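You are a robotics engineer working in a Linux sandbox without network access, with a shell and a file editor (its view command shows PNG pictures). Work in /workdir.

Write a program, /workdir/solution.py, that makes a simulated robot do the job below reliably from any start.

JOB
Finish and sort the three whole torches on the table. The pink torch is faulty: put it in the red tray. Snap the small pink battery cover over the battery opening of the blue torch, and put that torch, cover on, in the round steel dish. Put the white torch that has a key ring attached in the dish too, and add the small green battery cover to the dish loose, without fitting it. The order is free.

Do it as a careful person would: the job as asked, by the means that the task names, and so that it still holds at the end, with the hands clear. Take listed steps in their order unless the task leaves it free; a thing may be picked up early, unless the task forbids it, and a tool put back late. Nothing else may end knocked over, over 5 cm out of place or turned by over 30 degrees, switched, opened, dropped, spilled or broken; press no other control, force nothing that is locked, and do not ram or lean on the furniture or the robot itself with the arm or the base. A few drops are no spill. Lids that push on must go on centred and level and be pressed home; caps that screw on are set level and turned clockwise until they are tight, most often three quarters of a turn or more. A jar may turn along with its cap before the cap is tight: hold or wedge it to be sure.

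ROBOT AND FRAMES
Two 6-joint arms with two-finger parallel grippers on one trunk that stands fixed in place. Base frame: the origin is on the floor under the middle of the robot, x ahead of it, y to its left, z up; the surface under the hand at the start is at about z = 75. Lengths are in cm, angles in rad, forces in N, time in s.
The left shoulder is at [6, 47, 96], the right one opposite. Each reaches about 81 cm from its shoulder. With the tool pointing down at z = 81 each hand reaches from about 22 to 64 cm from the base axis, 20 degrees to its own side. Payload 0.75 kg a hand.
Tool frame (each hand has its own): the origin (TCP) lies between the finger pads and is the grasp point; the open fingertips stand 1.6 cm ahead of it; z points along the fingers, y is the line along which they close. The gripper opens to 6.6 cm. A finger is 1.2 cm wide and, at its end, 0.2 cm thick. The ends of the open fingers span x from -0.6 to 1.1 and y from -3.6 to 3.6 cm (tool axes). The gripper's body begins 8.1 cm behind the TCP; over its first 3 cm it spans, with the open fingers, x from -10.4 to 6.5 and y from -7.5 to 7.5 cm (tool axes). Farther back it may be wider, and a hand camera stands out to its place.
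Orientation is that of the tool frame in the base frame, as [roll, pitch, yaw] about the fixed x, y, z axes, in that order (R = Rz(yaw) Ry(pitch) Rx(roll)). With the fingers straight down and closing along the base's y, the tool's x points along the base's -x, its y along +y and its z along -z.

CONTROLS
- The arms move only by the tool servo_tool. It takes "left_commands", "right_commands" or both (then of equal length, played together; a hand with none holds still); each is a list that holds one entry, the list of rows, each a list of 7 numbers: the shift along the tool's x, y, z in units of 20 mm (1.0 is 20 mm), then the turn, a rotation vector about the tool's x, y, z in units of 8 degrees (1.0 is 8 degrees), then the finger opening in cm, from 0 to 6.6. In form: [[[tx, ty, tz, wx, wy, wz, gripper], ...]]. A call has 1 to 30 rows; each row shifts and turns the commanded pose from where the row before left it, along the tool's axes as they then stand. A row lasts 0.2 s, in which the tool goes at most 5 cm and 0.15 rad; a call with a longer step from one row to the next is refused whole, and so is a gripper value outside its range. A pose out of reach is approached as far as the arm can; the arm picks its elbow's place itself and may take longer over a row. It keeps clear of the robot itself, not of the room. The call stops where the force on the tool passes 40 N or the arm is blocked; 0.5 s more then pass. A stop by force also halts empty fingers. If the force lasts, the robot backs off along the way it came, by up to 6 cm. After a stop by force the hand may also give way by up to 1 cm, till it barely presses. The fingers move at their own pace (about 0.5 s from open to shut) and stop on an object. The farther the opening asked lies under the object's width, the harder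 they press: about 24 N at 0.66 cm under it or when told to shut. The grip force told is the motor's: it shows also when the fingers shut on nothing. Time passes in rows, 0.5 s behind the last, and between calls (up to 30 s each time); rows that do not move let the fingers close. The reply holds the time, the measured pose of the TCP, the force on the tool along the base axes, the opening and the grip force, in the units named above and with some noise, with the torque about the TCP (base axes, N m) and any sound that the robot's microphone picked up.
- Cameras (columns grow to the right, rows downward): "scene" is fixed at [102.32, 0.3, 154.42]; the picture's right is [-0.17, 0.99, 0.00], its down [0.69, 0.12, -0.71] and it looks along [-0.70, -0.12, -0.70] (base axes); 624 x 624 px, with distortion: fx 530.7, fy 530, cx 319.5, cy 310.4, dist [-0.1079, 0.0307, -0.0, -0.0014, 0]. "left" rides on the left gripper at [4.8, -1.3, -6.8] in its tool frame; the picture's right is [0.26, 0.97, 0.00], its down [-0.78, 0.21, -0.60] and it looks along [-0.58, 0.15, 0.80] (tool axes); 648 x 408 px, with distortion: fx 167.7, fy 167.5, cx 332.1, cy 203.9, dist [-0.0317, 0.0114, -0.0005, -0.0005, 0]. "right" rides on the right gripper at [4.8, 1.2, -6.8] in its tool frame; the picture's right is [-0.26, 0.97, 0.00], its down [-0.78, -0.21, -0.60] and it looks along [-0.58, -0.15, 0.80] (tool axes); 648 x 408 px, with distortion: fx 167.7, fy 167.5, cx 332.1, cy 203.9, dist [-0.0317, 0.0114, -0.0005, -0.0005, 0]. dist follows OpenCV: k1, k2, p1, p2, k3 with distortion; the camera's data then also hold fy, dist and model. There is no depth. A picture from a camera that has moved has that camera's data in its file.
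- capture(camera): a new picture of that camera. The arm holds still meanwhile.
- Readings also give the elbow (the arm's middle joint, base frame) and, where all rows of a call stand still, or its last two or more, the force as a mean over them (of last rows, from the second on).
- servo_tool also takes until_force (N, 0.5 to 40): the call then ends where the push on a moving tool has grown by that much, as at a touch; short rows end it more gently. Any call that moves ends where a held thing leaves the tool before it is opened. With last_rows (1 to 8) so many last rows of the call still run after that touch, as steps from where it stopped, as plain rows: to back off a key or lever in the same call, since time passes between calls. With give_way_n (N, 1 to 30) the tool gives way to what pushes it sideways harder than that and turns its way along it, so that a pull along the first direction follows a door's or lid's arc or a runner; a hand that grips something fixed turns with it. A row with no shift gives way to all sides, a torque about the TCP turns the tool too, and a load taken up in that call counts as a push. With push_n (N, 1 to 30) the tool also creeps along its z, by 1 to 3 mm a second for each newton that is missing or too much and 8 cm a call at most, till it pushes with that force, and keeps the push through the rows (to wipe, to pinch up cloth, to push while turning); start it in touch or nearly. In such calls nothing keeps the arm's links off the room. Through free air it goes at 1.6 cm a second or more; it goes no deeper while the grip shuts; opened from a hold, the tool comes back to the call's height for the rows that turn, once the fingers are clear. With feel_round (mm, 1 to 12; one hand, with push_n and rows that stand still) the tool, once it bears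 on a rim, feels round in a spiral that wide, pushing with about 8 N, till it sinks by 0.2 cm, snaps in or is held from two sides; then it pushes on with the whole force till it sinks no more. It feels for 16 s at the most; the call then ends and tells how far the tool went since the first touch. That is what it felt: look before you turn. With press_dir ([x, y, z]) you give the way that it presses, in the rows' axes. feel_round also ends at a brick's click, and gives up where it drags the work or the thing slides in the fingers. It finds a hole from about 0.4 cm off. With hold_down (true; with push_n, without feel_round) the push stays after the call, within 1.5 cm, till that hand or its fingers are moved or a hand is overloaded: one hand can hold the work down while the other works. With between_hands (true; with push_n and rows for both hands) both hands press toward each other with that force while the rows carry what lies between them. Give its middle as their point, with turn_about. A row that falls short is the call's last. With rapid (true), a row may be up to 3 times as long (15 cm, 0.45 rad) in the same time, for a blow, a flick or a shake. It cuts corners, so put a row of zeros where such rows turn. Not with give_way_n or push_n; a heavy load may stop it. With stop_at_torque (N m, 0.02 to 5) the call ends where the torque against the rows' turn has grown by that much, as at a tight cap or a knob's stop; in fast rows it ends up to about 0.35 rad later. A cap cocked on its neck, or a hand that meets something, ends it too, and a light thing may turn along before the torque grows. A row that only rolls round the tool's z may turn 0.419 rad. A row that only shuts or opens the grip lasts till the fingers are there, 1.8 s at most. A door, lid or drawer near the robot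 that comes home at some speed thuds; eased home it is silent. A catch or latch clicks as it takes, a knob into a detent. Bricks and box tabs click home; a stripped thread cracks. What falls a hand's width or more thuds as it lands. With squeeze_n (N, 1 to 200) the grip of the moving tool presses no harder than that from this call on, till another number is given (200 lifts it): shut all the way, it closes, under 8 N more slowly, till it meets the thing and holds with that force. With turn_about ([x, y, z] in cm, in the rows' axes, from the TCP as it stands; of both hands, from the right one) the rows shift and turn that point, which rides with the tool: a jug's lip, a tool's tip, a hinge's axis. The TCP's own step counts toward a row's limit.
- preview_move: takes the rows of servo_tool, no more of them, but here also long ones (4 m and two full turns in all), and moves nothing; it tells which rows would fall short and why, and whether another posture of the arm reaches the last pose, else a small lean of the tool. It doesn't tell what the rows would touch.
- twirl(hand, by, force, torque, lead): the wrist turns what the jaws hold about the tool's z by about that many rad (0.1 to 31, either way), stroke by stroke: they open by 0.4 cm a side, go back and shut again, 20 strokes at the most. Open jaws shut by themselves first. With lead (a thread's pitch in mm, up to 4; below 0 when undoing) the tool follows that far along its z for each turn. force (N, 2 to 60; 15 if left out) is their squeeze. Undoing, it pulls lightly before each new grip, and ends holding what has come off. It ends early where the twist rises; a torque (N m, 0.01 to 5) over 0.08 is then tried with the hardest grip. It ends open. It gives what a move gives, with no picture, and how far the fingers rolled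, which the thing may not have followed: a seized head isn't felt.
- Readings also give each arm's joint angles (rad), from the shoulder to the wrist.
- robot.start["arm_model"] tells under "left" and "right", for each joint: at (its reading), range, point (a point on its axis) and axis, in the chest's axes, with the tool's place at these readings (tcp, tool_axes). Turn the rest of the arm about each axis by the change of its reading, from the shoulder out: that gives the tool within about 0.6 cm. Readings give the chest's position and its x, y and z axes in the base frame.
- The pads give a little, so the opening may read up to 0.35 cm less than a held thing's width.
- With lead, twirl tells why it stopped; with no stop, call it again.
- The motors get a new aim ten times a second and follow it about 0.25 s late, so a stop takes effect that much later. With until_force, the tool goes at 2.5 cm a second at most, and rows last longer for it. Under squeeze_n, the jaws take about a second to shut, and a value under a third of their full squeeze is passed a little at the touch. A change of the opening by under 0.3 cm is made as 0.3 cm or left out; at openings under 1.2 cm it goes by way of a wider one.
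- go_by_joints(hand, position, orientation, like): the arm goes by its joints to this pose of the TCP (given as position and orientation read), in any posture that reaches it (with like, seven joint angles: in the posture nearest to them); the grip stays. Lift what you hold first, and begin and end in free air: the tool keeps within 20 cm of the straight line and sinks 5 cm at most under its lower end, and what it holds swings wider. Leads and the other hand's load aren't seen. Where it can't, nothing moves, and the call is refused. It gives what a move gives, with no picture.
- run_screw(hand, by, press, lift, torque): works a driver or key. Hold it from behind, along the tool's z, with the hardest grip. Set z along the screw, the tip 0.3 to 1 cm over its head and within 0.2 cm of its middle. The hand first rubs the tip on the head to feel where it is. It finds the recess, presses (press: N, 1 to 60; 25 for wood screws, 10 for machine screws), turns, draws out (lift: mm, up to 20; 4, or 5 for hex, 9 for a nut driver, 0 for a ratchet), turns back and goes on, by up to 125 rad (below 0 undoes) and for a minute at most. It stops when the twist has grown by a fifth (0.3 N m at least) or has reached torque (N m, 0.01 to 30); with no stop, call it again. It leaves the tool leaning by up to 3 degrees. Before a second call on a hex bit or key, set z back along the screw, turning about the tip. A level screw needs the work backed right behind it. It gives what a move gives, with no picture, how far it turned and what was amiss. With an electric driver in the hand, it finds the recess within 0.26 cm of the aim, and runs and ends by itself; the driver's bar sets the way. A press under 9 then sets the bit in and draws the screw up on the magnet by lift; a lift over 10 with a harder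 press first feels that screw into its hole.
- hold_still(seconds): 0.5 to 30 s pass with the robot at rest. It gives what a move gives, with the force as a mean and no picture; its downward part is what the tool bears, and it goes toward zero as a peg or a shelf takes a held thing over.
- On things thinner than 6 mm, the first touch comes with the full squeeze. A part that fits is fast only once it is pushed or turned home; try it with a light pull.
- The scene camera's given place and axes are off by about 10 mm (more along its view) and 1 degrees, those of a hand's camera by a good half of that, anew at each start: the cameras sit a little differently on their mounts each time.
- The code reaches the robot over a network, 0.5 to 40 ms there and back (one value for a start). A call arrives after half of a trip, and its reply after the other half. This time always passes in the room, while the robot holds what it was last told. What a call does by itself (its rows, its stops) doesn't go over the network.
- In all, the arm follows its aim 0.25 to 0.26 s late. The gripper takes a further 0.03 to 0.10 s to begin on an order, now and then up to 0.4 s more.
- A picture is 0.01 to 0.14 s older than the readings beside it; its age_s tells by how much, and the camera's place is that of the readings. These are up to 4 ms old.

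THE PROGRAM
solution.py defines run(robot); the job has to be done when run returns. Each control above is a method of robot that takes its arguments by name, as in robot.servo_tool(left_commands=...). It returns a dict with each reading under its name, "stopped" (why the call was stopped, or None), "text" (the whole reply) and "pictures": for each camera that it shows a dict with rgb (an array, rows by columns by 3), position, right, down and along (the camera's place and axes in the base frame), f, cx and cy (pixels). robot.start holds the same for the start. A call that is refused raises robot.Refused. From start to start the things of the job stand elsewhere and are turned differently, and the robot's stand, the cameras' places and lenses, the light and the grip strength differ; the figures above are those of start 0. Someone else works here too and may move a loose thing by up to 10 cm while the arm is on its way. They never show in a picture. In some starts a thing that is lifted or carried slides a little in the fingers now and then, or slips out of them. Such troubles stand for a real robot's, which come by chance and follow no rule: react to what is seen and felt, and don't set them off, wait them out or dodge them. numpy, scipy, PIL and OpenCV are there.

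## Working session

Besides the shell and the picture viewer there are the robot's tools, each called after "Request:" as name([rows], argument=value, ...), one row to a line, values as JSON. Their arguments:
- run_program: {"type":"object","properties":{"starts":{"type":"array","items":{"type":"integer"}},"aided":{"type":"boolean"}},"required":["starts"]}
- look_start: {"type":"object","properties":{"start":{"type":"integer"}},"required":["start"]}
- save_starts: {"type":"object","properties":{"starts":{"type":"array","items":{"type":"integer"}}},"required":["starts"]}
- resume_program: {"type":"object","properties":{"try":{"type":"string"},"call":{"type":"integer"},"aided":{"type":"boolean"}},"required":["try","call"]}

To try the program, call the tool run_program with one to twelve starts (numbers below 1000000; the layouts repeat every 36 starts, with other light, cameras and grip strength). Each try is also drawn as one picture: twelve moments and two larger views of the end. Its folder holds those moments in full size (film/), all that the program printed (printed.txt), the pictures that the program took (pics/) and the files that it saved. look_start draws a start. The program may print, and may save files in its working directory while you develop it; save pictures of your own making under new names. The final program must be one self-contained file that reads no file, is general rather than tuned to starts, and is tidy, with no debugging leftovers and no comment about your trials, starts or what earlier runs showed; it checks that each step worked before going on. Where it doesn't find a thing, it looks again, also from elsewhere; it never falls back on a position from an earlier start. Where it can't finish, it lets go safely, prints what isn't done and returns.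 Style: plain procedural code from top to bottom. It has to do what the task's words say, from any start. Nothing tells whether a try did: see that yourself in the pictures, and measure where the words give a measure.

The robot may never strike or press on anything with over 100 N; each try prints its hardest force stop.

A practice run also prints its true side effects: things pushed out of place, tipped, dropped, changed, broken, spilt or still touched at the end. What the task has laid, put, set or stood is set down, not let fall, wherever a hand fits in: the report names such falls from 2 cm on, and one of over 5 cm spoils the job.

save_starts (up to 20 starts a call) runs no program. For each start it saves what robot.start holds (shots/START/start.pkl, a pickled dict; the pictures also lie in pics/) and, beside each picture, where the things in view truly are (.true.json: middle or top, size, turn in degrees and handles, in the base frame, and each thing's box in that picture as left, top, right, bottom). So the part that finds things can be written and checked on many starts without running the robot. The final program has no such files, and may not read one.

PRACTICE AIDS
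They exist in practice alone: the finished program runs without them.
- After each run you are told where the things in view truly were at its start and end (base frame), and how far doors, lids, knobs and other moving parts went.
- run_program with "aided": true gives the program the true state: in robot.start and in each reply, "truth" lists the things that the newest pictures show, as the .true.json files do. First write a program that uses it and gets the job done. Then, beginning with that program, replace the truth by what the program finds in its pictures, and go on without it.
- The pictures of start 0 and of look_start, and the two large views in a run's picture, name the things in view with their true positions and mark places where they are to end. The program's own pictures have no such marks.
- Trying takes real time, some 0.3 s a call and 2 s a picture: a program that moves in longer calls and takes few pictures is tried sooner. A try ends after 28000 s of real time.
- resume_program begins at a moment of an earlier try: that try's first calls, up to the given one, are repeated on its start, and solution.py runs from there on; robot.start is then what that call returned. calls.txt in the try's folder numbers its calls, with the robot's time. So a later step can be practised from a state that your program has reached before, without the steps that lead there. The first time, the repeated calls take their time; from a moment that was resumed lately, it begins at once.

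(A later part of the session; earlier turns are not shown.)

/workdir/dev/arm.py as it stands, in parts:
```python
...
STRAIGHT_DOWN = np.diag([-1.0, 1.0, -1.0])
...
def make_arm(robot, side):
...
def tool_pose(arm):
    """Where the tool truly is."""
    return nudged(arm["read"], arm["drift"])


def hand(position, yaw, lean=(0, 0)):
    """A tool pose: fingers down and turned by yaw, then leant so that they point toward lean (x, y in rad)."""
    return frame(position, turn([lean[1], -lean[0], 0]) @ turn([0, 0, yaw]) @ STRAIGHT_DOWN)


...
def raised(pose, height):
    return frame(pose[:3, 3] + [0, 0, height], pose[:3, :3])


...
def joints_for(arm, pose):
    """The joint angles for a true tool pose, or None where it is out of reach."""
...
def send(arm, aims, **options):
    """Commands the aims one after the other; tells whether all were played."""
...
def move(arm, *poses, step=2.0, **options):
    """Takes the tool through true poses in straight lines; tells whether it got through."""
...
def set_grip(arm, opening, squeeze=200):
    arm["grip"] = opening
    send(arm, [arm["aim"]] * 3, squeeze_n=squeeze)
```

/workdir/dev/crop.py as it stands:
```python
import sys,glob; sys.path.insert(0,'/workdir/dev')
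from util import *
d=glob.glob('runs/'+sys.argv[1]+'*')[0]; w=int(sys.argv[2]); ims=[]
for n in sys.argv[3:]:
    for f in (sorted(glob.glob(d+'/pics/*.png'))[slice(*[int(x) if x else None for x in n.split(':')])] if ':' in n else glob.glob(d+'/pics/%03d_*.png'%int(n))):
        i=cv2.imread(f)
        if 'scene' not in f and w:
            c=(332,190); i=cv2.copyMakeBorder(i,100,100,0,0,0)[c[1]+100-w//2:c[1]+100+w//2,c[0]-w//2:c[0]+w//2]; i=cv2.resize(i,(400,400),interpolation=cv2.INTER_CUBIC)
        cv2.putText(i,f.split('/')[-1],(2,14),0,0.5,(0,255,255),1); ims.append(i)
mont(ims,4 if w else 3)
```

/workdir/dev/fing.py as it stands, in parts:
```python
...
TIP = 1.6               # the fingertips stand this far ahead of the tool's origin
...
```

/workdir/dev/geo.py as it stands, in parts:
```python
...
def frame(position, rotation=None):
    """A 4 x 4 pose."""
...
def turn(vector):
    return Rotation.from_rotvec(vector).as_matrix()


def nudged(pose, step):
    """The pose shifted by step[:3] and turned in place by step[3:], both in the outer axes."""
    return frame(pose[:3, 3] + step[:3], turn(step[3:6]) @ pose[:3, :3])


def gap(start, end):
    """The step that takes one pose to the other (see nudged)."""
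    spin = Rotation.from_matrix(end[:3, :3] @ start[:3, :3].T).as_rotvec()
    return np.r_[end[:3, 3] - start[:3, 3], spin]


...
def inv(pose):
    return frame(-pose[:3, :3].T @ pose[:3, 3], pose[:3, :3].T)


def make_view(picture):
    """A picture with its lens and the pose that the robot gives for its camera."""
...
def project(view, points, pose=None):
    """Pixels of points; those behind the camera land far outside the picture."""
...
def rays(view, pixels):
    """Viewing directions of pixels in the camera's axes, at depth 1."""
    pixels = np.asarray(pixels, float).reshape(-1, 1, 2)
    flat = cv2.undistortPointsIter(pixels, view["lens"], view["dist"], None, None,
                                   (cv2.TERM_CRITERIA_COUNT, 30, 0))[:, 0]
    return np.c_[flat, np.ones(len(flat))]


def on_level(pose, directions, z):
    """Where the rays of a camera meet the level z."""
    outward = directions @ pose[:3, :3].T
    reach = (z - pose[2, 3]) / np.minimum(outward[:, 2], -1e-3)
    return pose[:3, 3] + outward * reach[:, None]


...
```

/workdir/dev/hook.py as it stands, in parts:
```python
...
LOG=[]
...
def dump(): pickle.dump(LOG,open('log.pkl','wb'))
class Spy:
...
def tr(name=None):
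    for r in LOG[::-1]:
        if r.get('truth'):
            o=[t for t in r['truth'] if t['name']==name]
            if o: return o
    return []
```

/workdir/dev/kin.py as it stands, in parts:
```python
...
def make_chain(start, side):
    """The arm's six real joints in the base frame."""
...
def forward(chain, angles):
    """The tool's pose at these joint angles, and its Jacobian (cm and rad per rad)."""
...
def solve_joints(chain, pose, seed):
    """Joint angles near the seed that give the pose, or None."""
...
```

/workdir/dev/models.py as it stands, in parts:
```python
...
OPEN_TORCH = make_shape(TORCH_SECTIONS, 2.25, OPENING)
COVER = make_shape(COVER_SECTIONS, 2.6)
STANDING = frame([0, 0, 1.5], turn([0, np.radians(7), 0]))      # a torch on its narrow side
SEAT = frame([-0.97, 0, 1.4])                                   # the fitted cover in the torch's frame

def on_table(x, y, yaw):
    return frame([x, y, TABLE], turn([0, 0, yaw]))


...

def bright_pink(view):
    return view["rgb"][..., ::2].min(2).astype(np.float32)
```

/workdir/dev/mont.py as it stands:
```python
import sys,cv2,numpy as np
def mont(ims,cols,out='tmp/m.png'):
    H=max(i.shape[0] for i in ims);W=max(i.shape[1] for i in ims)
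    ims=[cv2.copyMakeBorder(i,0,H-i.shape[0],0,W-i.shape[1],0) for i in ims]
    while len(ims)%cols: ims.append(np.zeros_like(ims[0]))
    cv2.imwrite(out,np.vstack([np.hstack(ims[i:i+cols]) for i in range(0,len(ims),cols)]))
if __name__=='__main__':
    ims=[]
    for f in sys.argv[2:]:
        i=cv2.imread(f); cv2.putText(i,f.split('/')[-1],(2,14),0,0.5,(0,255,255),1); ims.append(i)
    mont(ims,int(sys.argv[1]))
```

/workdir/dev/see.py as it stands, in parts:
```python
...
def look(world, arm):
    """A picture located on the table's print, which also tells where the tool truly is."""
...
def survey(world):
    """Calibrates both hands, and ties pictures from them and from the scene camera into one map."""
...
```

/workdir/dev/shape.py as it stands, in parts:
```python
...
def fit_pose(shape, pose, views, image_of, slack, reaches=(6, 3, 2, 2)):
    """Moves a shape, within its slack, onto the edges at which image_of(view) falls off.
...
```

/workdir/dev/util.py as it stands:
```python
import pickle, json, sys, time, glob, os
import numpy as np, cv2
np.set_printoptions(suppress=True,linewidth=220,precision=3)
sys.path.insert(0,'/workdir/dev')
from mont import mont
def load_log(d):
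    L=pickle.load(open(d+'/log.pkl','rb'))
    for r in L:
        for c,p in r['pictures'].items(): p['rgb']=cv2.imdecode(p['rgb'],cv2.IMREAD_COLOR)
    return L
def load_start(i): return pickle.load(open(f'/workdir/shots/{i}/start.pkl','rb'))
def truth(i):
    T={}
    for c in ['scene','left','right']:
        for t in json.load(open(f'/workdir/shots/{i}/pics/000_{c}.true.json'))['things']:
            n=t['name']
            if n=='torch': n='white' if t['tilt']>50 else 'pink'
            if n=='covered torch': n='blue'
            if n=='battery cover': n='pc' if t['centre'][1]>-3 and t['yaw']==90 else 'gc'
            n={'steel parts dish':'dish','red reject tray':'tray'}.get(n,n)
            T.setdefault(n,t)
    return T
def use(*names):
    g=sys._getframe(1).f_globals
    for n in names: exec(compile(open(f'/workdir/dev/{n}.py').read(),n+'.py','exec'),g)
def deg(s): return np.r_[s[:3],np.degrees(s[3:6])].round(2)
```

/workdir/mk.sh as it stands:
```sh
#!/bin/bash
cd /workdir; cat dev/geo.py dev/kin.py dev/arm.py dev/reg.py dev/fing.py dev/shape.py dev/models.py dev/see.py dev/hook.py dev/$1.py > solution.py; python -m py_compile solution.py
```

```bash
cd /workdir; cat runs/012*/printed.txt | tr -s ' ' | cut -c1-150 | head -75
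```

```text
1.0
0.868421052631579
7 [-0.15 -0.45 -0.01 0.14 0.07 0.11]
[ 0.07 -0.4 0.04 0.19 0.71 -0.22]
cover 1.00 [35.184 10.028 74.999] [-0. 0. 90.2]
 settle 3 True [ 0.01 0.03 0. 0.05 0.01 -0.15] seen [-0.09 -0.02 0.07 -0.07 0.1 -0.09] True [-3. 4.7 -2. ]
cover 1.00 [35.189 10.031 74.998] [-0. 0.1 90.3]
 settle 2 True [-0.01 -0.05 0.01 0.04 -0.06 0.01] seen [-0.1 -0.06 0.07 -0.18 0.05 0.15] True [ 3.9 -6.7 -1.9]
cover 0.99 [35.189 10.023 74.998] [-0. 0.1 90.2]
 settle 0 True [ 0.2 0.08 -0.25 0.45 -0.19 -0.3 ] seen [ 0.11 0.07 -0.21 0.35 -0.19 -0.32] True [ 0.7 -2.5 0. ]
grip 1.17 10.7
 T covered torch [24.8, 6.5, 76.5] -31.0 7
 T battery cover [35.0, 10.0, 75.3] 90.0 0
held0 [ 0.025 -0.009 1.572] [-179.9 0.1 -179.9]
 settle 0 True [-0.09 -0.05 0.2 -0.17 0.18 0.07] seen [-0.12 -0.08 0.19 -0.2 0.23 0.16] True [ 1.5 -1.7 -1.1]
 T covered torch [24.8, 6.5, 76.5] -31.0 7
 T battery cover [35.1, 10.1, 81.1] 89.0 3
1.14
held 0.87 [-0.018 -0.002 1.562] [ 179.6 1.4 -179.1]
held 0.59 [-0.01 0.003 1.573] [ 178.7 1.8 -178.9]
torch 0.83 [24.98 6.455 76.503] [ -0. 6.7 -30.7]
 settle 3 True [ 0.08 -0.07 0.11 -0.07 -0.18 -0.08] seen [ 0.1 -0.07 0.12 0.03 -0.2 0.11] True [ 1.2 -3.6 -0.8]
held 0.59 [-0.038 -0.003 1.607] [ 176.1 2.6 -179.2]
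torch 0.56 [24.969 6.464 76.524] [ 0.4 6.8 -31.1]
cover in torch [-1.05 0.037 5.205] [-3.2 -0.8 0.6]
 T covered torch [24.8, 6.5, 76.5] -31.0 7
 T battery cover [24.5, 6.7, 82.1] -31.0 9
 settle 2 True [-0.01 0.01 0.01 -0.13 0.07 -0.03] seen [-0. -0.03 0.04 -0.18 0.12 0.05] True [-1.3 1.3 -2.1]
held 0.46 [-0.068 -0.02 1.57 ] [ 173.6 7.4 -178. ]
torch 0.53 [24.965 6.468 76.548] [ 0.7 6.5 -30.5]
cover in torch [-0.918 0.033 3.871] [-2.5 -4.4 -2.1]
 T covered torch [24.8, 6.5, 76.5] -31.0 7
 T battery cover [24.4, 6.7, 80.8] -31.0 9
 settle 3 True [-0.2 0.01 0.06 0.03 0.37 0.34] seen [-0.17 -0.04 0.03 0.04 0.26 0.4 ] True [ 6.1 -10.9 -0.4]
held 0.47 [-0.041 -0.015 1.564] [ 170.8 10. -177.4]
cover in torch [-0.863 0.123 2.591] [-2.7 -2.8 -1.3]
 T covered torch [24.8, 6.5, 76.5] -31.0 7
 T battery cover [24.4, 6.8, 79.5] -29.0 14
 settle 0 True [ 0.02 0.01 -0.01 0.17 0.12 0.13] seen [0.02 0.04 0.05 0.26 0.14 0.19] True [-0.3 0.4 -1.8]
held 0.40 [0.069 0.007 1.6 ] [ 167.7 10.2 -177.4]
cover in torch [-1.073 -0.026 1.836] [-3.3 -0.4 -0.2]
 T covered torch [24.8, 6.5, 76.5] -32.0 7
 T battery cover [24.2, 6.8, 78.7] -27.0 17
STATE 64
held 0.71 [-0.048 -0.011 1.595] [ 173.4 2.8 -178.5]
0.45 [-5.1 12. -0.5]
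cover in torch [-0.986 -0.019 1.988] [2.8 6.9 2.1]
 T covered torch [23.4, 4.0, 76.3] -29.0 115
 T battery cover [24.2, 6.7, 79.0] -27.0 18
held 0.70 [-0.055 -0.01 1.603] [ 173. 2.9 -178.3]
0.35 [-5.8 14.8 2. ]
cover in torch [-0.869 -0.114 2.097] [2.6 6.4 2. ]
 T covered torch [23.5, 4.2, 76.2] -28.0 105
 T battery cover [24.2, 6.6, 79.0] -27.0 17
held 0.71 [-0.053 -0.009 1.602] [ 173.1 2.7 -178.4]
0.24999999999999994 [-7.2 16.1 2.4]
cover in torch [-0.793 -0.111 2.004] [3. 6.5 2.1]
 T covered torch [23.5, 4.2, 76.2] -28.0 105
 T battery cover [24.3, 6.6, 78.9] -27.0 17
held 0.72 [-0.051 -0.008 1.598] [ 173.5 2.6 -178.4]
0.1499999999999999 [-7.8 16.5 2.1]
cover in torch [-0.753 -0.118 1.766] [3.9 6.7 2.2]
 T covered torch [23.5, 4.2, 76.2] -28.0 105
 T battery cover [24.2, 6.6, 78.6] -27.0 18
held 0.73 [-0.052 -0.007 1.599] [ 173.2 2.6 -178.5]
0.04999999999999988 [-3.8 10.1 3. ]
cover in torch [-0.74 -0.089 1.673] [3.9 6.7 2.2]
 T covered torch [23.5, 4.2, 76.2] -28.0 105
 T battery cover [24.3, 6.6, 78.6] -27.0 18
held 0.71 [-0.049 -0.01 1.594] [ 174.3 2.5 -178.2]
-0.05000000000000021 [-5.7 15.5 3.6]
cover in torch [-0.795 -0.053 1.396] [5.3 7.1 2. ]
 T covered torch [23.5, 4.2, 76.2] -28.0 105
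 T battery cover [24.2, 6.7, 78.2] -27.0 18
held 0.72 [-0.045 -0.01 1.591] [ 174.1 2.5 -178.4]
```

```bash
cd /workdir; ls runs/012*/pics/*.png | xargs -n1 basename | tr '\n' ' '; python dev/crop.py 012 130 13:25
```

```text
000_left.png 000_right.png 000_scene.png 007_left.png 009_left.png 012_left.png 014_left.png 017_left.png 021_right.png 023_right.png 026_right.png 028_right.png 031_right.png 035_left.png 040_left.png 046_left.png 051_left.png 054_left.png 056_left.png 059_left.png 062_left.png 068_left.png 073_left.png 079_left.png 081_left.png 083_left.png 085_left.png 088_left.png 090_left.png 092_left.png 094_left.png 096_left.png 099_left.png 101_left.png 103_left.png 105_left.png 108_left.png 
```

View /workdir/tmp/m.png

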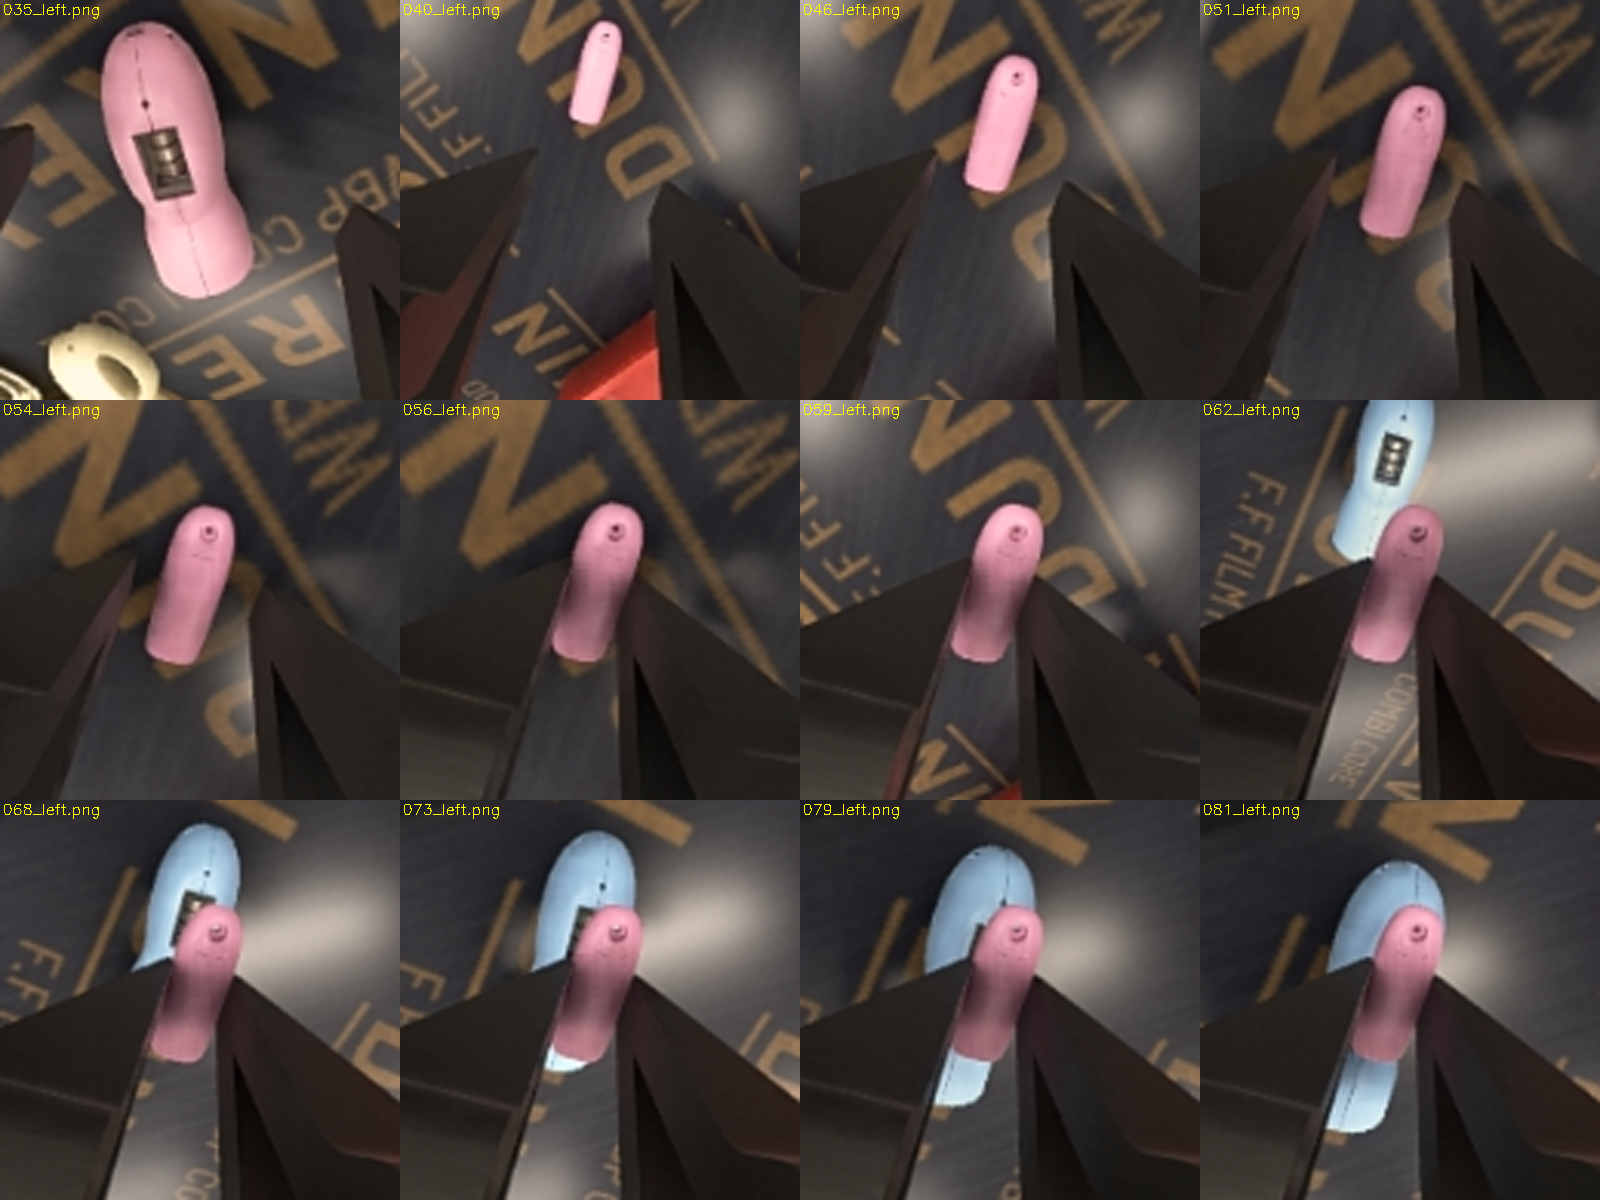

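```bash
cd /workdir; cat > tmp/h.py <<'E'
import sys; sys.path.insert(0,'dev')
from util import *
use('geo','kin','arm','reg','fing','shape','models')
side='left'
D=[]
for run in ('010','011','012','009'):
  L=load_log(glob.glob('runs/'+run+'*')[0]); ch=make_chain(L[0],side)
  def rd(r): return frame(r[side+'_position'],Rotation.from_euler('xyz',r[side+'_orientation']).as_matrix())
  aim=rd(L[0]); q=ch['at']
  for i,r in enumerate(L):
    if r['tag']=='servo_tool' and side+'_commands' in r['args']:
        for row in r['args'][side+'_commands'][0]: aim=aim@frame(np.array(row[:3])*2,turn(np.array(row[3:6])*np.radians(8)))
        q=solve_joints(ch,rd(r),np.array(r[side+'_joint angles'])[ch['real']]); u=solve_joints(ch,aim,q)
        if r['stopped']: aim=rd(r); continue
        D.append((run,u-q,forward(ch,q)[1],np.array(r[side+'_force']),np.array(r[side+'_wrist_torque'])))
for run in ('010','011'):
  X=np.array([np.r_[d[1],1] for d in D if d[0]==run]); Y=np.array([d[2].T@np.r_[d[3]/100,d[4]] for d in D if d[0]==run])
  c=np.linalg.lstsq(X,Y,rcond=None)[0]; print(c.T.round(1),(Y-X@c).std(0))
  Y=np.array([np.r_[d[3],d[4]] for d in D if d[0]==run]); c=np.linalg.lstsq(X,Y,rcond=None)[0]; print(c.T.round(1),(Y-X@c).std(0))
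print(np.linalg.inv(D[50][2].T*np.array([.01,.01,.01,1,1,1])).round(1))
L=load_log(glob.glob('runs/012*')[0]); S=pickle.load(open(glob.glob('runs/012*')[0]+'/state.pkl','rb')); mount=S['arms'][0]['mount']
def mag(v):
    r=v['rgb'].astype(np.float32); return (r[...,0]+r[...,2]-2*r[...,1])*1.5
h0=frame([0.025,-0.009,1.572],Rotation.from_euler('xyz',[180,0,180],degrees=True).as_matrix())
caps=[r for r in L if r['tag']=='capture'][15:]
for r in caps[:14]:
    v=make_view(r['pictures']['left']); v['pose']=mount
    h,sh=fit_pose(COVER,h0,[v],mag,[.5,.05,.05,.03,.05,.03]); print(round(sh,2),deg(gap(h0,h)))
mont([np.clip(cv2.resize(mag(make_view(r['pictures']['left']))[130:260,270:400],None,fx=3,fy=3)+60,0,255).astype(np.uint8) for r in caps[:8]],4)
E
python tmp/h.py
```

```text
[[ -37.4   -2.4  -12.3  -11.7   -5.7   18.3    0. ]
 [  41.7  -64.8 -200.5    5.  -145.1  -46.7   -0. ]
 [  28.1   81.6 -373.5   39.8 -304.6 -129.3   -0.4]
 [ -10.3   -0.6  -11.   -20.    -5.1    0.6   -0. ]
 [ -18.5   77.2 -171.4   12.3 -142.9  -60.8   -0.2]
 [   0.7    0.1   -2.   -10.1   -1.1   -3.2    0. ]] [0.282 0.684 1.673 0.108 0.752 0.041]
[[  39.5 -213.5  516.1  -43.8  428.2  171.8    0.6]
 [  97.6  340.1 -738.7  155.3 -640.9 -329.8   -1.2]
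 [-143.7  266.3  200.7   -8.3  106.5   23.9   -0.1]
 [ -28.1   -2.7    9.7  -11.    11.8   12.5    0.1]
 [ -13.3   -1.3   -1.   -16.9    4.     2.9    0. ]
 [   0.9    0.1   -2.   -10.    -1.1   -3.2    0. ]] [2.637 4.088 0.994 0.26  0.165 0.041]
[[ -45.2    8.9    5.1   -1.3    5.2   16.2   -0. ]
 [-122.  -106.2 -264.7 -120.  -108.7   10.6    0.8]
 [-269.7  -21.4 -430.8 -303.8 -209.6   42.1    1.7]
 [ -26.6    0.7   -1.6  -18.1    0.9   -6.4    0. ]
 [-154.2   32.3 -203.3 -173.5 -133.3   27.6    0.8]
 [  -6.6   -0.7   -1.7  -10.    -1.    -8.     0. ]] [0.29  0.925 1.951 0.119 1.065 0.034]
[[ 635.2  -64.6  680.6  656.6  329.7  -80.1   -3. ]
 [-646.4   73.1 -949.9 -825.5 -460.6   84.2    4.3]
 [  49.3  281.7  269.4   62.4   11.7   18.3   -0.7]
 [  21.8   11.8   26.1   37.2  -16.4    7.2   -0.2]
 [   9.5    5.7   16.5   11.9  -10.6   -1.7   -0.1]
 [  -6.5   -0.7   -1.6   -9.8   -0.9   -7.8    0. ]] [3.612 4.924 0.91  0.202 0.141 0.034]
[[-1.9  1.5 -2.6  0.   1.2 -1.9]
 [-1.2 -2.3  4.   0.  -1.8 -1.3]
 [-0.  -1.8 -0.8 -0.   2.6  0. ]
 [ 0.2  0.4 -0.8 -0.7  1.2  0.6]
 [-0.4  0.3 -0.5  1.   0.8 -1. ]
 [ 0.   0.  -0.  -0.  -0.   1. ]]
0.98 [-0.03  0.   -0.   -0.49 -1.06  1.14]
0.99 [-0.03  0.   -0.01 -0.17 -1.61  1.27]
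1.0 [-0.06  0.01 -0.    0.12 -0.97  1.34]
0.96 [-0.04  0.01 -0.   -0.09 -0.95  1.3 ]
0.95 [-0.04  0.01  0.    0.04 -0.28  1.21]
0.93 [-0.04  0.01  0.   -0.   -0.42  1.48]
0.92 [-0.05  0.02  0.01  0.27 -0.85  1.58]
0.87 [-0.04  0.02  0.01  0.19 -1.11  1.44]
0.88 [-0.04  0.02  0.01  0.18 -1.01  1.36]
0.9 [-0.04  0.01  0.    0.34 -1.14  1.42]
0.93 [-0.04  0.02  0.    0.14 -1.1   1.46]
0.88 [-0.05  0.02  0.01  0.4  -1.14  1.33]
0.89 [-0.05  0.02  0.01  0.37 -1.16  1.63]
0.89 [-0.04  0.02  0.01  0.37 -0.96  1.37]
```

View /workdir/tmp/m.png

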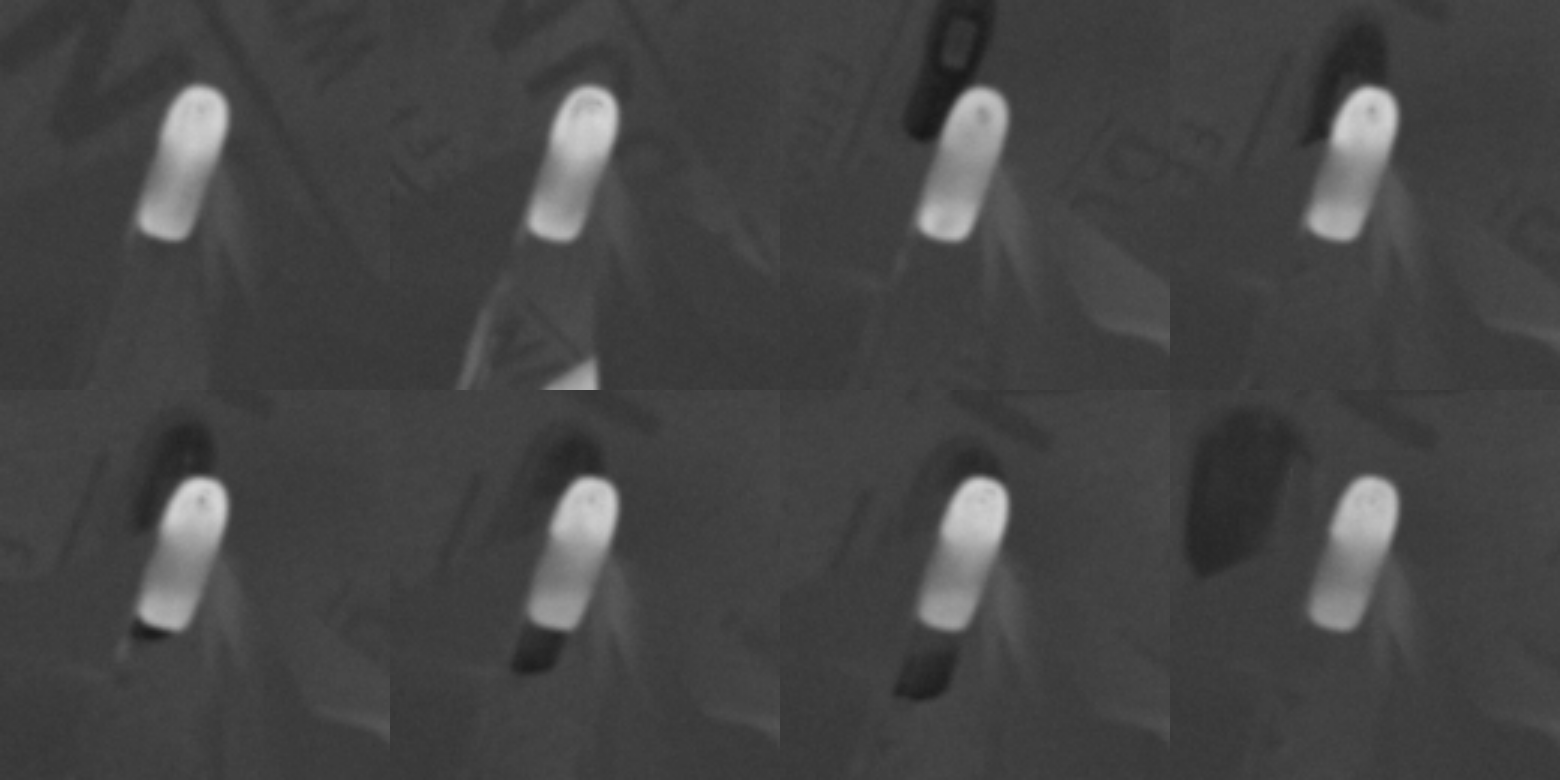

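```bash
cd /workdir; python - <<'E'
s=open('dev/models.py').read()
s=s.replace('''def bright_pink(view):
    return view["rgb"][..., ::2].min(2).astype(np.float32)''','''def pinkness(view):
    return view["rgb"].astype(np.float32) @ np.float32([1.5, -3, 1.5])''').replace("[-0.97, 0, 1.4]","[-0.97, 0, 1.55]")
open('dev/models.py','w').write(s)
E
cat > dev/e7.py <<'E'
def blob(view,mask,near,z):
    n,lab,st,ce=cv2.connectedComponentsWithStats(mask.astype(np.uint8)); c=project(view,np.array(near))
    k=1+np.argmin(np.linalg.norm(ce[1:]-c,axis=1)+1000*(st[1:,4]<40)); return on_level(view['pose'],rays(view,ce[k]),z)[0]
def show(tag,p):
    print(tag if isinstance(tag,str) else '%s %.2f'%tag,p[:3,3],np.degrees(Rotation.from_matrix(p[:3,:3]).as_euler('xyz')).round(1))
def truths():
    print('   T',[(t['centre'],t['yaw'],t['tilt']) for n in('covered torch','battery cover') for t in tr(n) if t['centre'][1]>-7])
def settle(world,a,p,tol=0.06,n=4):
    for i in range(n):
        ok=move(a,p); e=gap(tool_pose(a),p)
        if np.linalg.norm(e[:3])<tol: break
    v=look(world,a); print('  settle',i,ok,deg(gap(tool_pose(a),p)),v['located']); return v
def creep(a,p,tol=0.05,n=14):
    for i in range(n):
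        e=gap(tool_pose(a),p)
        if np.linalg.norm(e[:2])<tol and e[2]>-0.12: break
        e[3:]*=0.15; e[:2]*=0.5; e[2]=np.clip(e[2]*0.6,-0.2,0.03)
        send(a,[nudged(a['aim'],e)])
    print('  creep',i,deg(gap(tool_pose(a),p)))
def run(robot):
    robot=Spy(robot)
    try:
        world={'robot':robot,'arms':[make_arm(robot,s) for s in('left','right')]}
        ct=[t for t in tr('battery cover') if t['yaw']==90][0]; bt=tr('covered torch')[0]
        survey(world)
        a=world['arms'][0]; b=a['chain']['points'][0,:2]
        yaw=np.radians(bt['yaw']); c=np.array(ct['centre']); set_grip(a,2.6)
        flip=turn([0,0,np.pi*(joints_for(a,hand(bt['centre'],yaw)) is None or abs(joints_for(a,hand(bt['centre'],yaw))[5])>2.8)])
        G=frame([0,0,TIP],flip@STRAIGHT_DOWN)
        move(a,raised(on_table(c[0],c[1],np.pi/2)@G,8)); v=look(world,a)
        c=blob(v,pinkness(v)>70,c,75.25)
        cov,sh=fit_pose(COVER,on_table(c[0],c[1],np.pi/2),[v],pinkness,[1,1,.01,.005,.005,.3]); show(('cover',sh),cov)
        for h in(3,0.8):
            v=settle(world,a,raised(cov@G,h),n=2)
            cov,sh=fit_pose(COVER,cov,[v],pinkness,[1,1,.01,.005,.005,.3])
        v=settle(world,a,raised(cov@G,-0.25),n=1)
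        set_grip(a,0,20); v=look(world,a); truths()
        held0=inv(tool_pose(a))@cov; show('held0',held0)
        v=settle(world,a,raised(tool_pose(a),6),1); print(a['opening'])
        def inhand(v):
            held,sh=fit_pose(COVER,held0,[dict(v,pose=a['mount'])],pinkness,[.5,.05,.05,.03,.05,.03]); show(('held',sh),held); return held
        held=inhand(v)
        c=np.array(bt['centre']); move(a,raised(tool_pose(a),4),raised(on_table(c[0],c[1],yaw)@G,10)); v=look(world,a); held=inhand(v)
        im=v['rgb'].astype(int); c=blob(v,(im[...,2]>135)&(im[...,2]-im[...,0]>18),c,76.5)
        tor=on_table(c[0],c[1],yaw)@STANDING
        def torch(v,tor,r=(6,3,2,2)):
            tor,sh=fit_pose(OPEN_TORCH,tor,[v],bright_blue,[1,1,.1,.02,.02,.3],r); show(('torch',sh),tor); return tor
        tor=torch(v,tor,(12,6,3,2,2))
        side=np.array([0,0,0.]); 
        v=settle(world,a,frame(tor[:3,:3]@flip@[3,0,0])@raised(tor@SEAT@inv(held),3),n=1); tor=torch(v,tor)
        for h in(2.5,1.2):
            v=settle(world,a,raised(tor@SEAT@inv(held),h),n=1); held=inhand(v)
            show('cover in torch',inv(tor)@tool_pose(a)@held); truths()
        tgt=tor@SEAT@inv(held)
        creep(a,raised(tgt,0.7)); v=look(world,a); creep(a,raised(tgt,0.4)); show('cover in torch',inv(tor)@tool_pose(a)@held)
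        for d in (0.9,0.6,0.6,0.6):
            send(a,[raised(a['aim'],-d*k/4) for k in range(1,5)]); print(a['force']); v=look(world,a); held=inhand(v)
            show('cover in torch',inv(tor)@tool_pose(a)@held); truths()
        settle(world,a,raised(tool_pose(a),1),n=1); truths()
    except Exception: traceback.print_exc()
    dump()
E
./mk.sh e7
```

```text
(no output)
```

Request:
run_program(starts=[0], aided=true)

```text
start 0: the program ran to its end; ended at 122 s after 76 calls; force stops 0; side effects: blue torch/cap is still touched; picture: runs/013_start0/film.png
truly, at the start (base frame, cm): torch middle [47.0, 13.6, 76.5], turned 27.0 degrees; red reject tray middle [25.6, 23.2, 76.7], turned 152.0 degrees; covered torch middle [24.8, 6.5, 76.5], turned -31.0 degrees; steel parts dish middle [41.7, -13.1, 76.7], turned -73.0 degrees; battery cover middle [21.7, -24.2, 75.2], turned 134.0 degrees; torch middle [64.9, -22.9, 76.2], turned -69.0 degrees; battery cover middle [35.0, 10.0, 75.2], turned 90.0 degrees; index card middle [51.0, -57.0, 75.1], turned 90.0 degrees; microfibre cloth middle [29.8, -66.3, 75.3], its own corners [[40.6, -76.5, 75.3], [40.1, -56.1, 75.3], [19.5, -56.5, 75.3], [20.0, -76.9, 75.4]], 100% lying open; hair tie middle [66.7, -36.2, 81.1], turned 90.0 degrees; mating upper half middle [57.0, 13.8, 75.7], turned 41.0 degrees; tuck box lid middle [67.0, -37.0, 80.4], turned to -0.0 degrees (shut 0.0, open 150.0); sponge middle [64.5, -56.0, 76.6]; lower shell middle [58.5, 9.9, 75.7], turned 71.0 degrees; light module middle [58.4, 3.9, 75.7], turned -131.0 degrees; tuck box middle [66.7, -37.0, 77.7], turned 90.0 degrees
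truly, at the end (base frame, cm): torch middle [47.0, 13.6, 76.5], turned 27.0 degrees; red reject tray middle [25.6, 23.2, 76.7], turned 152.0 degrees; covered torch middle [26.5, 8.6, 76.2], turned -34.0 degrees; steel parts dish middle [41.7, -13.1, 76.7], turned -73.0 degrees; battery cover middle [21.7, -24.2, 75.2], turned 134.0 degrees; torch middle [64.9, -22.9, 76.2], turned -69.0 degrees; battery cover middle [24.3, 6.7, 77.2], turned -31.0 degrees; torch button middle [26.5, 7.4, 76.5], slid to -0.0 (shut 0.0, open 0.1); mating upper half middle [57.0, 13.8, 75.7], turned 41.0 degrees; light module middle [58.4, 3.9, 75.7], turned -131.0 degrees; lower shell middle [58.5, 9.9, 75.7], turned 71.0 degrees; light module middle [58.1, -2.0, 75.5], turned -96.0 degrees; light module middle [61.6, 2.3, 75.7], turned -106.0 degrees; hair tie middle [66.7, -36.2, 81.1], turned 90.0 degrees; light module middle [62.3, -0.5, 75.7], turned 59.0 degrees; tuck box lid middle [67.0, -37.0, 80.4], turned to -0.0 degrees (shut 0.0, open 150.0)
truly, parts that move: tuck box lid turns from 0 (shut) to 150 (open) degrees: -0 at the start, -0 to -0 on the way, -0 at the end; press ram slides from 0 (shut) to 52 (open) mm: -0 at the start, -0 to -0 on the way, -0 at the end; screwdriver direction slider slides from 0 (shut) to 7 (open) mm: 0 at the start, 0 to 0 on the way, 0 at the end; press lever turns from 0 (shut) to 100 (open) degrees: -0 at the start, -0 to -0 on the way, -0 at the end; torch button slides from 0 (shut) to 1 (open) mm: -0 at the start, -0 to -0 on the way, -0 at the end
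1.0
0.868421052631579
cover 0.67 [35.227  9.975 75.001] [ 0.  -0.  88.5]
  settle 1 True [-0.08 -0.06  0.15 -0.35  0.15  0.19] True
  settle 1 True [-0.08  0.1   0.01  0.01  0.04  0.28] True
  settle 0 True [ 0.01  0.03 -0.21  0.23  0.07  0.03] True
   T [([24.8, 6.5, 76.5], -31.0, 7), ([35.0, 10.0, 75.3], 90.0, 0)]
held0 [-0.043 -0.018  1.562] [ 180.     0.2 -180. ]
  settle 0 True [-0.09 -0.04  0.43 -0.27 -0.2   0.03] True
1.14
held 0.94 [-0.039 -0.006  1.564] [-179.7    1.2 -179.5]
held 0.95 [-0.062  0.001  1.572] [-179.9    0.9 -179.3]
torch 0.88 [24.97   6.456 76.516] [  0.1   6.9 -31. ]
  settle 0 True [ 0.08 -0.09 -0.18  0.2  -0.57 -0.16] True
torch 0.88 [24.964  6.464 76.577] [  0.2   7.3 -31. ]
  settle 0 True [-0.18 -0.03  0.03 -0.12  0.64 -0.02] True
held 0.93 [-0.051 -0.003  1.574] [-179.9   -0.  -179.5]
cover in torch [-1.136  0.134  4.017] [0.5 0.5 0.3]
   T [([24.8, 6.5, 76.5], -31.0, 7), ([24.3, 6.9, 80.9], -31.0, 8)]
  settle 0 True [ 0.11  0.02  0.08  0.01 -0.38 -0.1 ] True
held 0.90 [-0.055 -0.002  1.579] [ 180.     0.2 -179.2]
cover in torch [-1.197 -0.073  2.648] [-0.4  0.1 -0.2]
   T [([24.8, 6.5, 76.5], -31.0, 7), ([24.0, 6.8, 79.6], -31.0, 7)]
  creep 13 [ 0.04 -0.06  0.11  0.09 -0.04 -0.28]
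  creep 3 [-0.04 -0.   -0.09 -0.1   0.21  0.07]
cover in torch [-0.996  0.029  2.044] [ 0.2 -0.1 -0. ]
[-1.4  5.8  4.9]
held 0.91 [-0.05  -0.     1.563] [ 179.9    1.  -178.8]
cover in torch [-0.902  0.023  1.156] [ 0.3 -0.9 -0.4]
   T [([26.5, 8.6, 76.2], -34.0, 104), ([24.2, 6.9, 78.0], -31.0, 7)]
[-2.4  4.9  5.2]
held 0.96 [-0.052  0.002  1.569] [ 179.9    0.9 -178.9]
cover in torch [-0.777 -0.027  0.539] [ 0.  -0.8 -0.4]
   T [([26.5, 8.6, 76.2], -34.0, 104), ([24.2, 6.8, 77.4], -31.0, 7)]
[-2.3  5.8  5.5]
held 0.93 [-0.049 -0.004  1.567] [-179.9    0.7 -178.7]
cover in torch [-0.652 -0.058 -0.032] [ 0.2 -0.6 -0.6]
   T [([26.5, 8.6, 76.2], -34.0, 104), ([24.2, 6.8, 76.9], -31.0, 7)]
[-1.   0.1  5. ]
held 0.95 [-0.053 -0.003  1.575] [ 179.9    0.8 -178.7]
cover in torch [-0.508 -0.082 -0.599] [-0.1 -0.8 -0.5]
   T [([26.5, 8.6, 76.2], -34.0, 104), ([24.3, 6.7, 76.3], -31.0, 7)]
  settle 0 True [-0.03 -0.03  0.09 -0.01  0.16  0.1 ] True
   T [([26.5, 8.6, 76.2], -34.0, 104), ([24.3, 6.7, 77.2], -31.0, 7)]
```

```bash
cd /workdir; cat > tmp/i.py <<'E'
import sys; sys.path.insert(0,'dev')
from util import *
L=load_log(glob.glob('runs/'+sys.argv[1]+'*')[0]); side=sys.argv[3] if len(sys.argv)>3 else 'left'
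for i,r in enumerate(L):
    if i<int(sys.argv[2]): continue
    if r['tag']=='capture': print(i,'pic',[(t['centre'],t['yaw'],t['tilt']) for t in r.get('truth',[]) if t['name'] in('covered torch','battery cover') and t['centre'][1]>-7])
    elif side+'_position' in r: print(i,r['clock'],r[side+'_position'],r[side+'_force'],r[side+'_opening'])
E
python tmp/i.py 013 44; python dev/crop.py 013 130 -- -8: 2>/dev/null || python dev/crop.py 013 130 -8:
```

```text
44 pic [([24.8, 6.5, 76.5], -31.0, 7), ([26.7, 5.4, 81.2], -31.0, 8)]
45 96.2 [24.77, 6.65, 82.23] [0.8, -0.7, -2.3] 1.14
46 pic [([24.8, 6.5, 76.5], -31.0, 7), ([24.3, 6.9, 80.9], -31.0, 8)]
47 98.5 [24.49, 6.63, 80.9] [-4.2, 7.9, -1.7] 1.14
48 pic [([24.8, 6.5, 76.5], -31.0, 7), ([24.0, 6.8, 79.6], -31.0, 7)]
49 99.9 [24.53, 6.62, 80.93] [-6.2, 9.3, 1.0] 1.14
50 100.7 [24.55, 6.6, 80.94] [-0.5, 0.3, 2.0] 1.14
51 101.4 [24.61, 6.53, 80.92] [-2.1, 3.1, 2.4] 1.14
52 102.2 [24.68, 6.39, 80.9] [1.6, -2.4, 4.6] 1.14
53 102.9 [24.74, 6.46, 80.76] [1.5, -2.1, 3.4] 1.14
54 103.6 [24.69, 6.61, 80.53] [1.8, -3.8, 4.4] 1.14
55 104.4 [24.68, 6.63, 80.51] [0.5, -0.3, 4.7] 1.14
56 105.1 [24.58, 6.58, 80.51] [2.0, -3.0, 5.8] 1.14
57 105.9 [24.48, 6.7, 80.33] [-4.9, 10.5, 2.0] 1.14
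58 106.6 [24.48, 6.7, 80.33] [-3.9, 7.9, 1.7] 1.14
59 107.3 [24.47, 6.71, 80.32] [-7.2, 12.9, 2.0] 1.14
60 108.1 [24.46, 6.71, 80.35] [-8.0, 12.9, 1.1] 1.14
61 108.8 [24.52, 6.71, 80.34] [-7.3, 12.3, 2.1] 1.14
62 109.6 [24.52, 6.71, 80.34] [-6.2, 12.5, 2.2] 1.14
63 pic [([24.8, 6.5, 76.5], -31.0, 7), ([24.1, 6.9, 79.0], -31.0, 7)]
64 111.0 [24.56, 6.59, 80.33] [-7.2, 14.2, 2.1] 1.14
65 111.7 [24.65, 6.67, 80.25] [-6.3, 11.9, 2.5] 1.14
66 112.5 [24.61, 6.64, 80.25] [-3.2, 7.3, 3.4] 1.14
67 113.8 [24.61, 6.62, 79.32] [-1.4, 5.8, 4.9] 1.14
68 pic [([26.5, 8.6, 76.2], -34.0, 104), ([24.2, 6.9, 78.0], -31.0, 7)]
69 115.7 [24.63, 6.57, 78.76] [-2.4, 4.9, 5.2] 1.14
70 pic [([26.5, 8.6, 76.2], -34.0, 104), ([24.2, 6.8, 77.4], -31.0, 7)]
71 117.7 [24.67, 6.54, 78.18] [-2.3, 5.8, 5.5] 1.14
72 pic [([26.5, 8.6, 76.2], -34.0, 104), ([24.2, 6.8, 76.9], -31.0, 7)]
73 119.7 [24.71, 6.5, 77.6] [-1.0, 0.1, 5.0] 1.14
74 pic [([26.5, 8.6, 76.2], -34.0, 104), ([24.3, 6.7, 76.3], -31.0, 7)]
75 122.0 [24.74, 6.51, 78.52] [-0.3, 2.3, -1.5] 1.14
76 pic [([26.5, 8.6, 76.2], -34.0, 104), ([24.3, 6.7, 77.2], -31.0, 7)]
```

View /workdir/tmp/m.png

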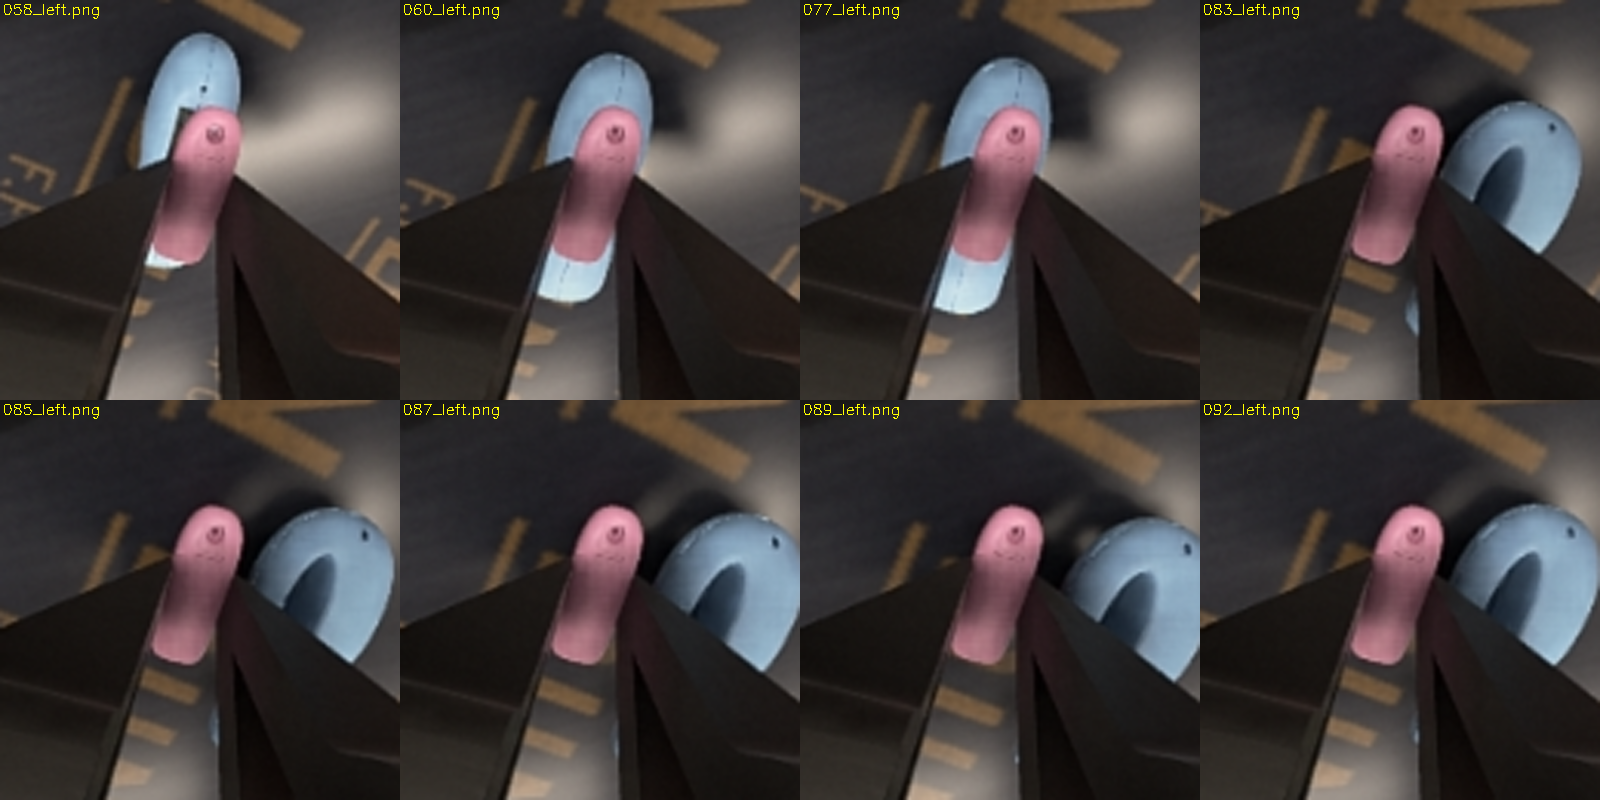

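```bash
cd /workdir; sed -n 60,70p runs/013*/calls.txt | cut -c1-150; cat > dev/e9.py <<'E'
def run(robot):
    robot=Spy(robot)
    print([k for k in robot.start])
    R=None
    r=robot.hold_still(seconds=0.5)
    R=Rotation.from_euler('xyz',r['left_orientation']).as_matrix()
    for k in range(12):
        d=R.T@[0,0,-0.08]/2
        r=robot.servo_tool(left_commands=[[[*map(float,d),0,0,0,0]]])
        robot.capture(camera='left')
        print(r['left_position'],r['left_force'],[(t['centre'],t['yaw'],t['tilt']) for t in LOG[-1]['truth'] if t['name'] in('covered torch','battery cover') and t['centre'][1]>-7])
    dump()
E
./mk.sh e9
```

```text
60 108.1 s servo_tool
61 108.8 s servo_tool
62 109.6 s servo_tool
63 109.6 s capture
64 111.0 s servo_tool
65 111.7 s servo_tool
66 112.5 s servo_tool
67 113.8 s servo_tool
68 113.8 s capture
69 115.7 s servo_tool
70 115.8 s capture
```

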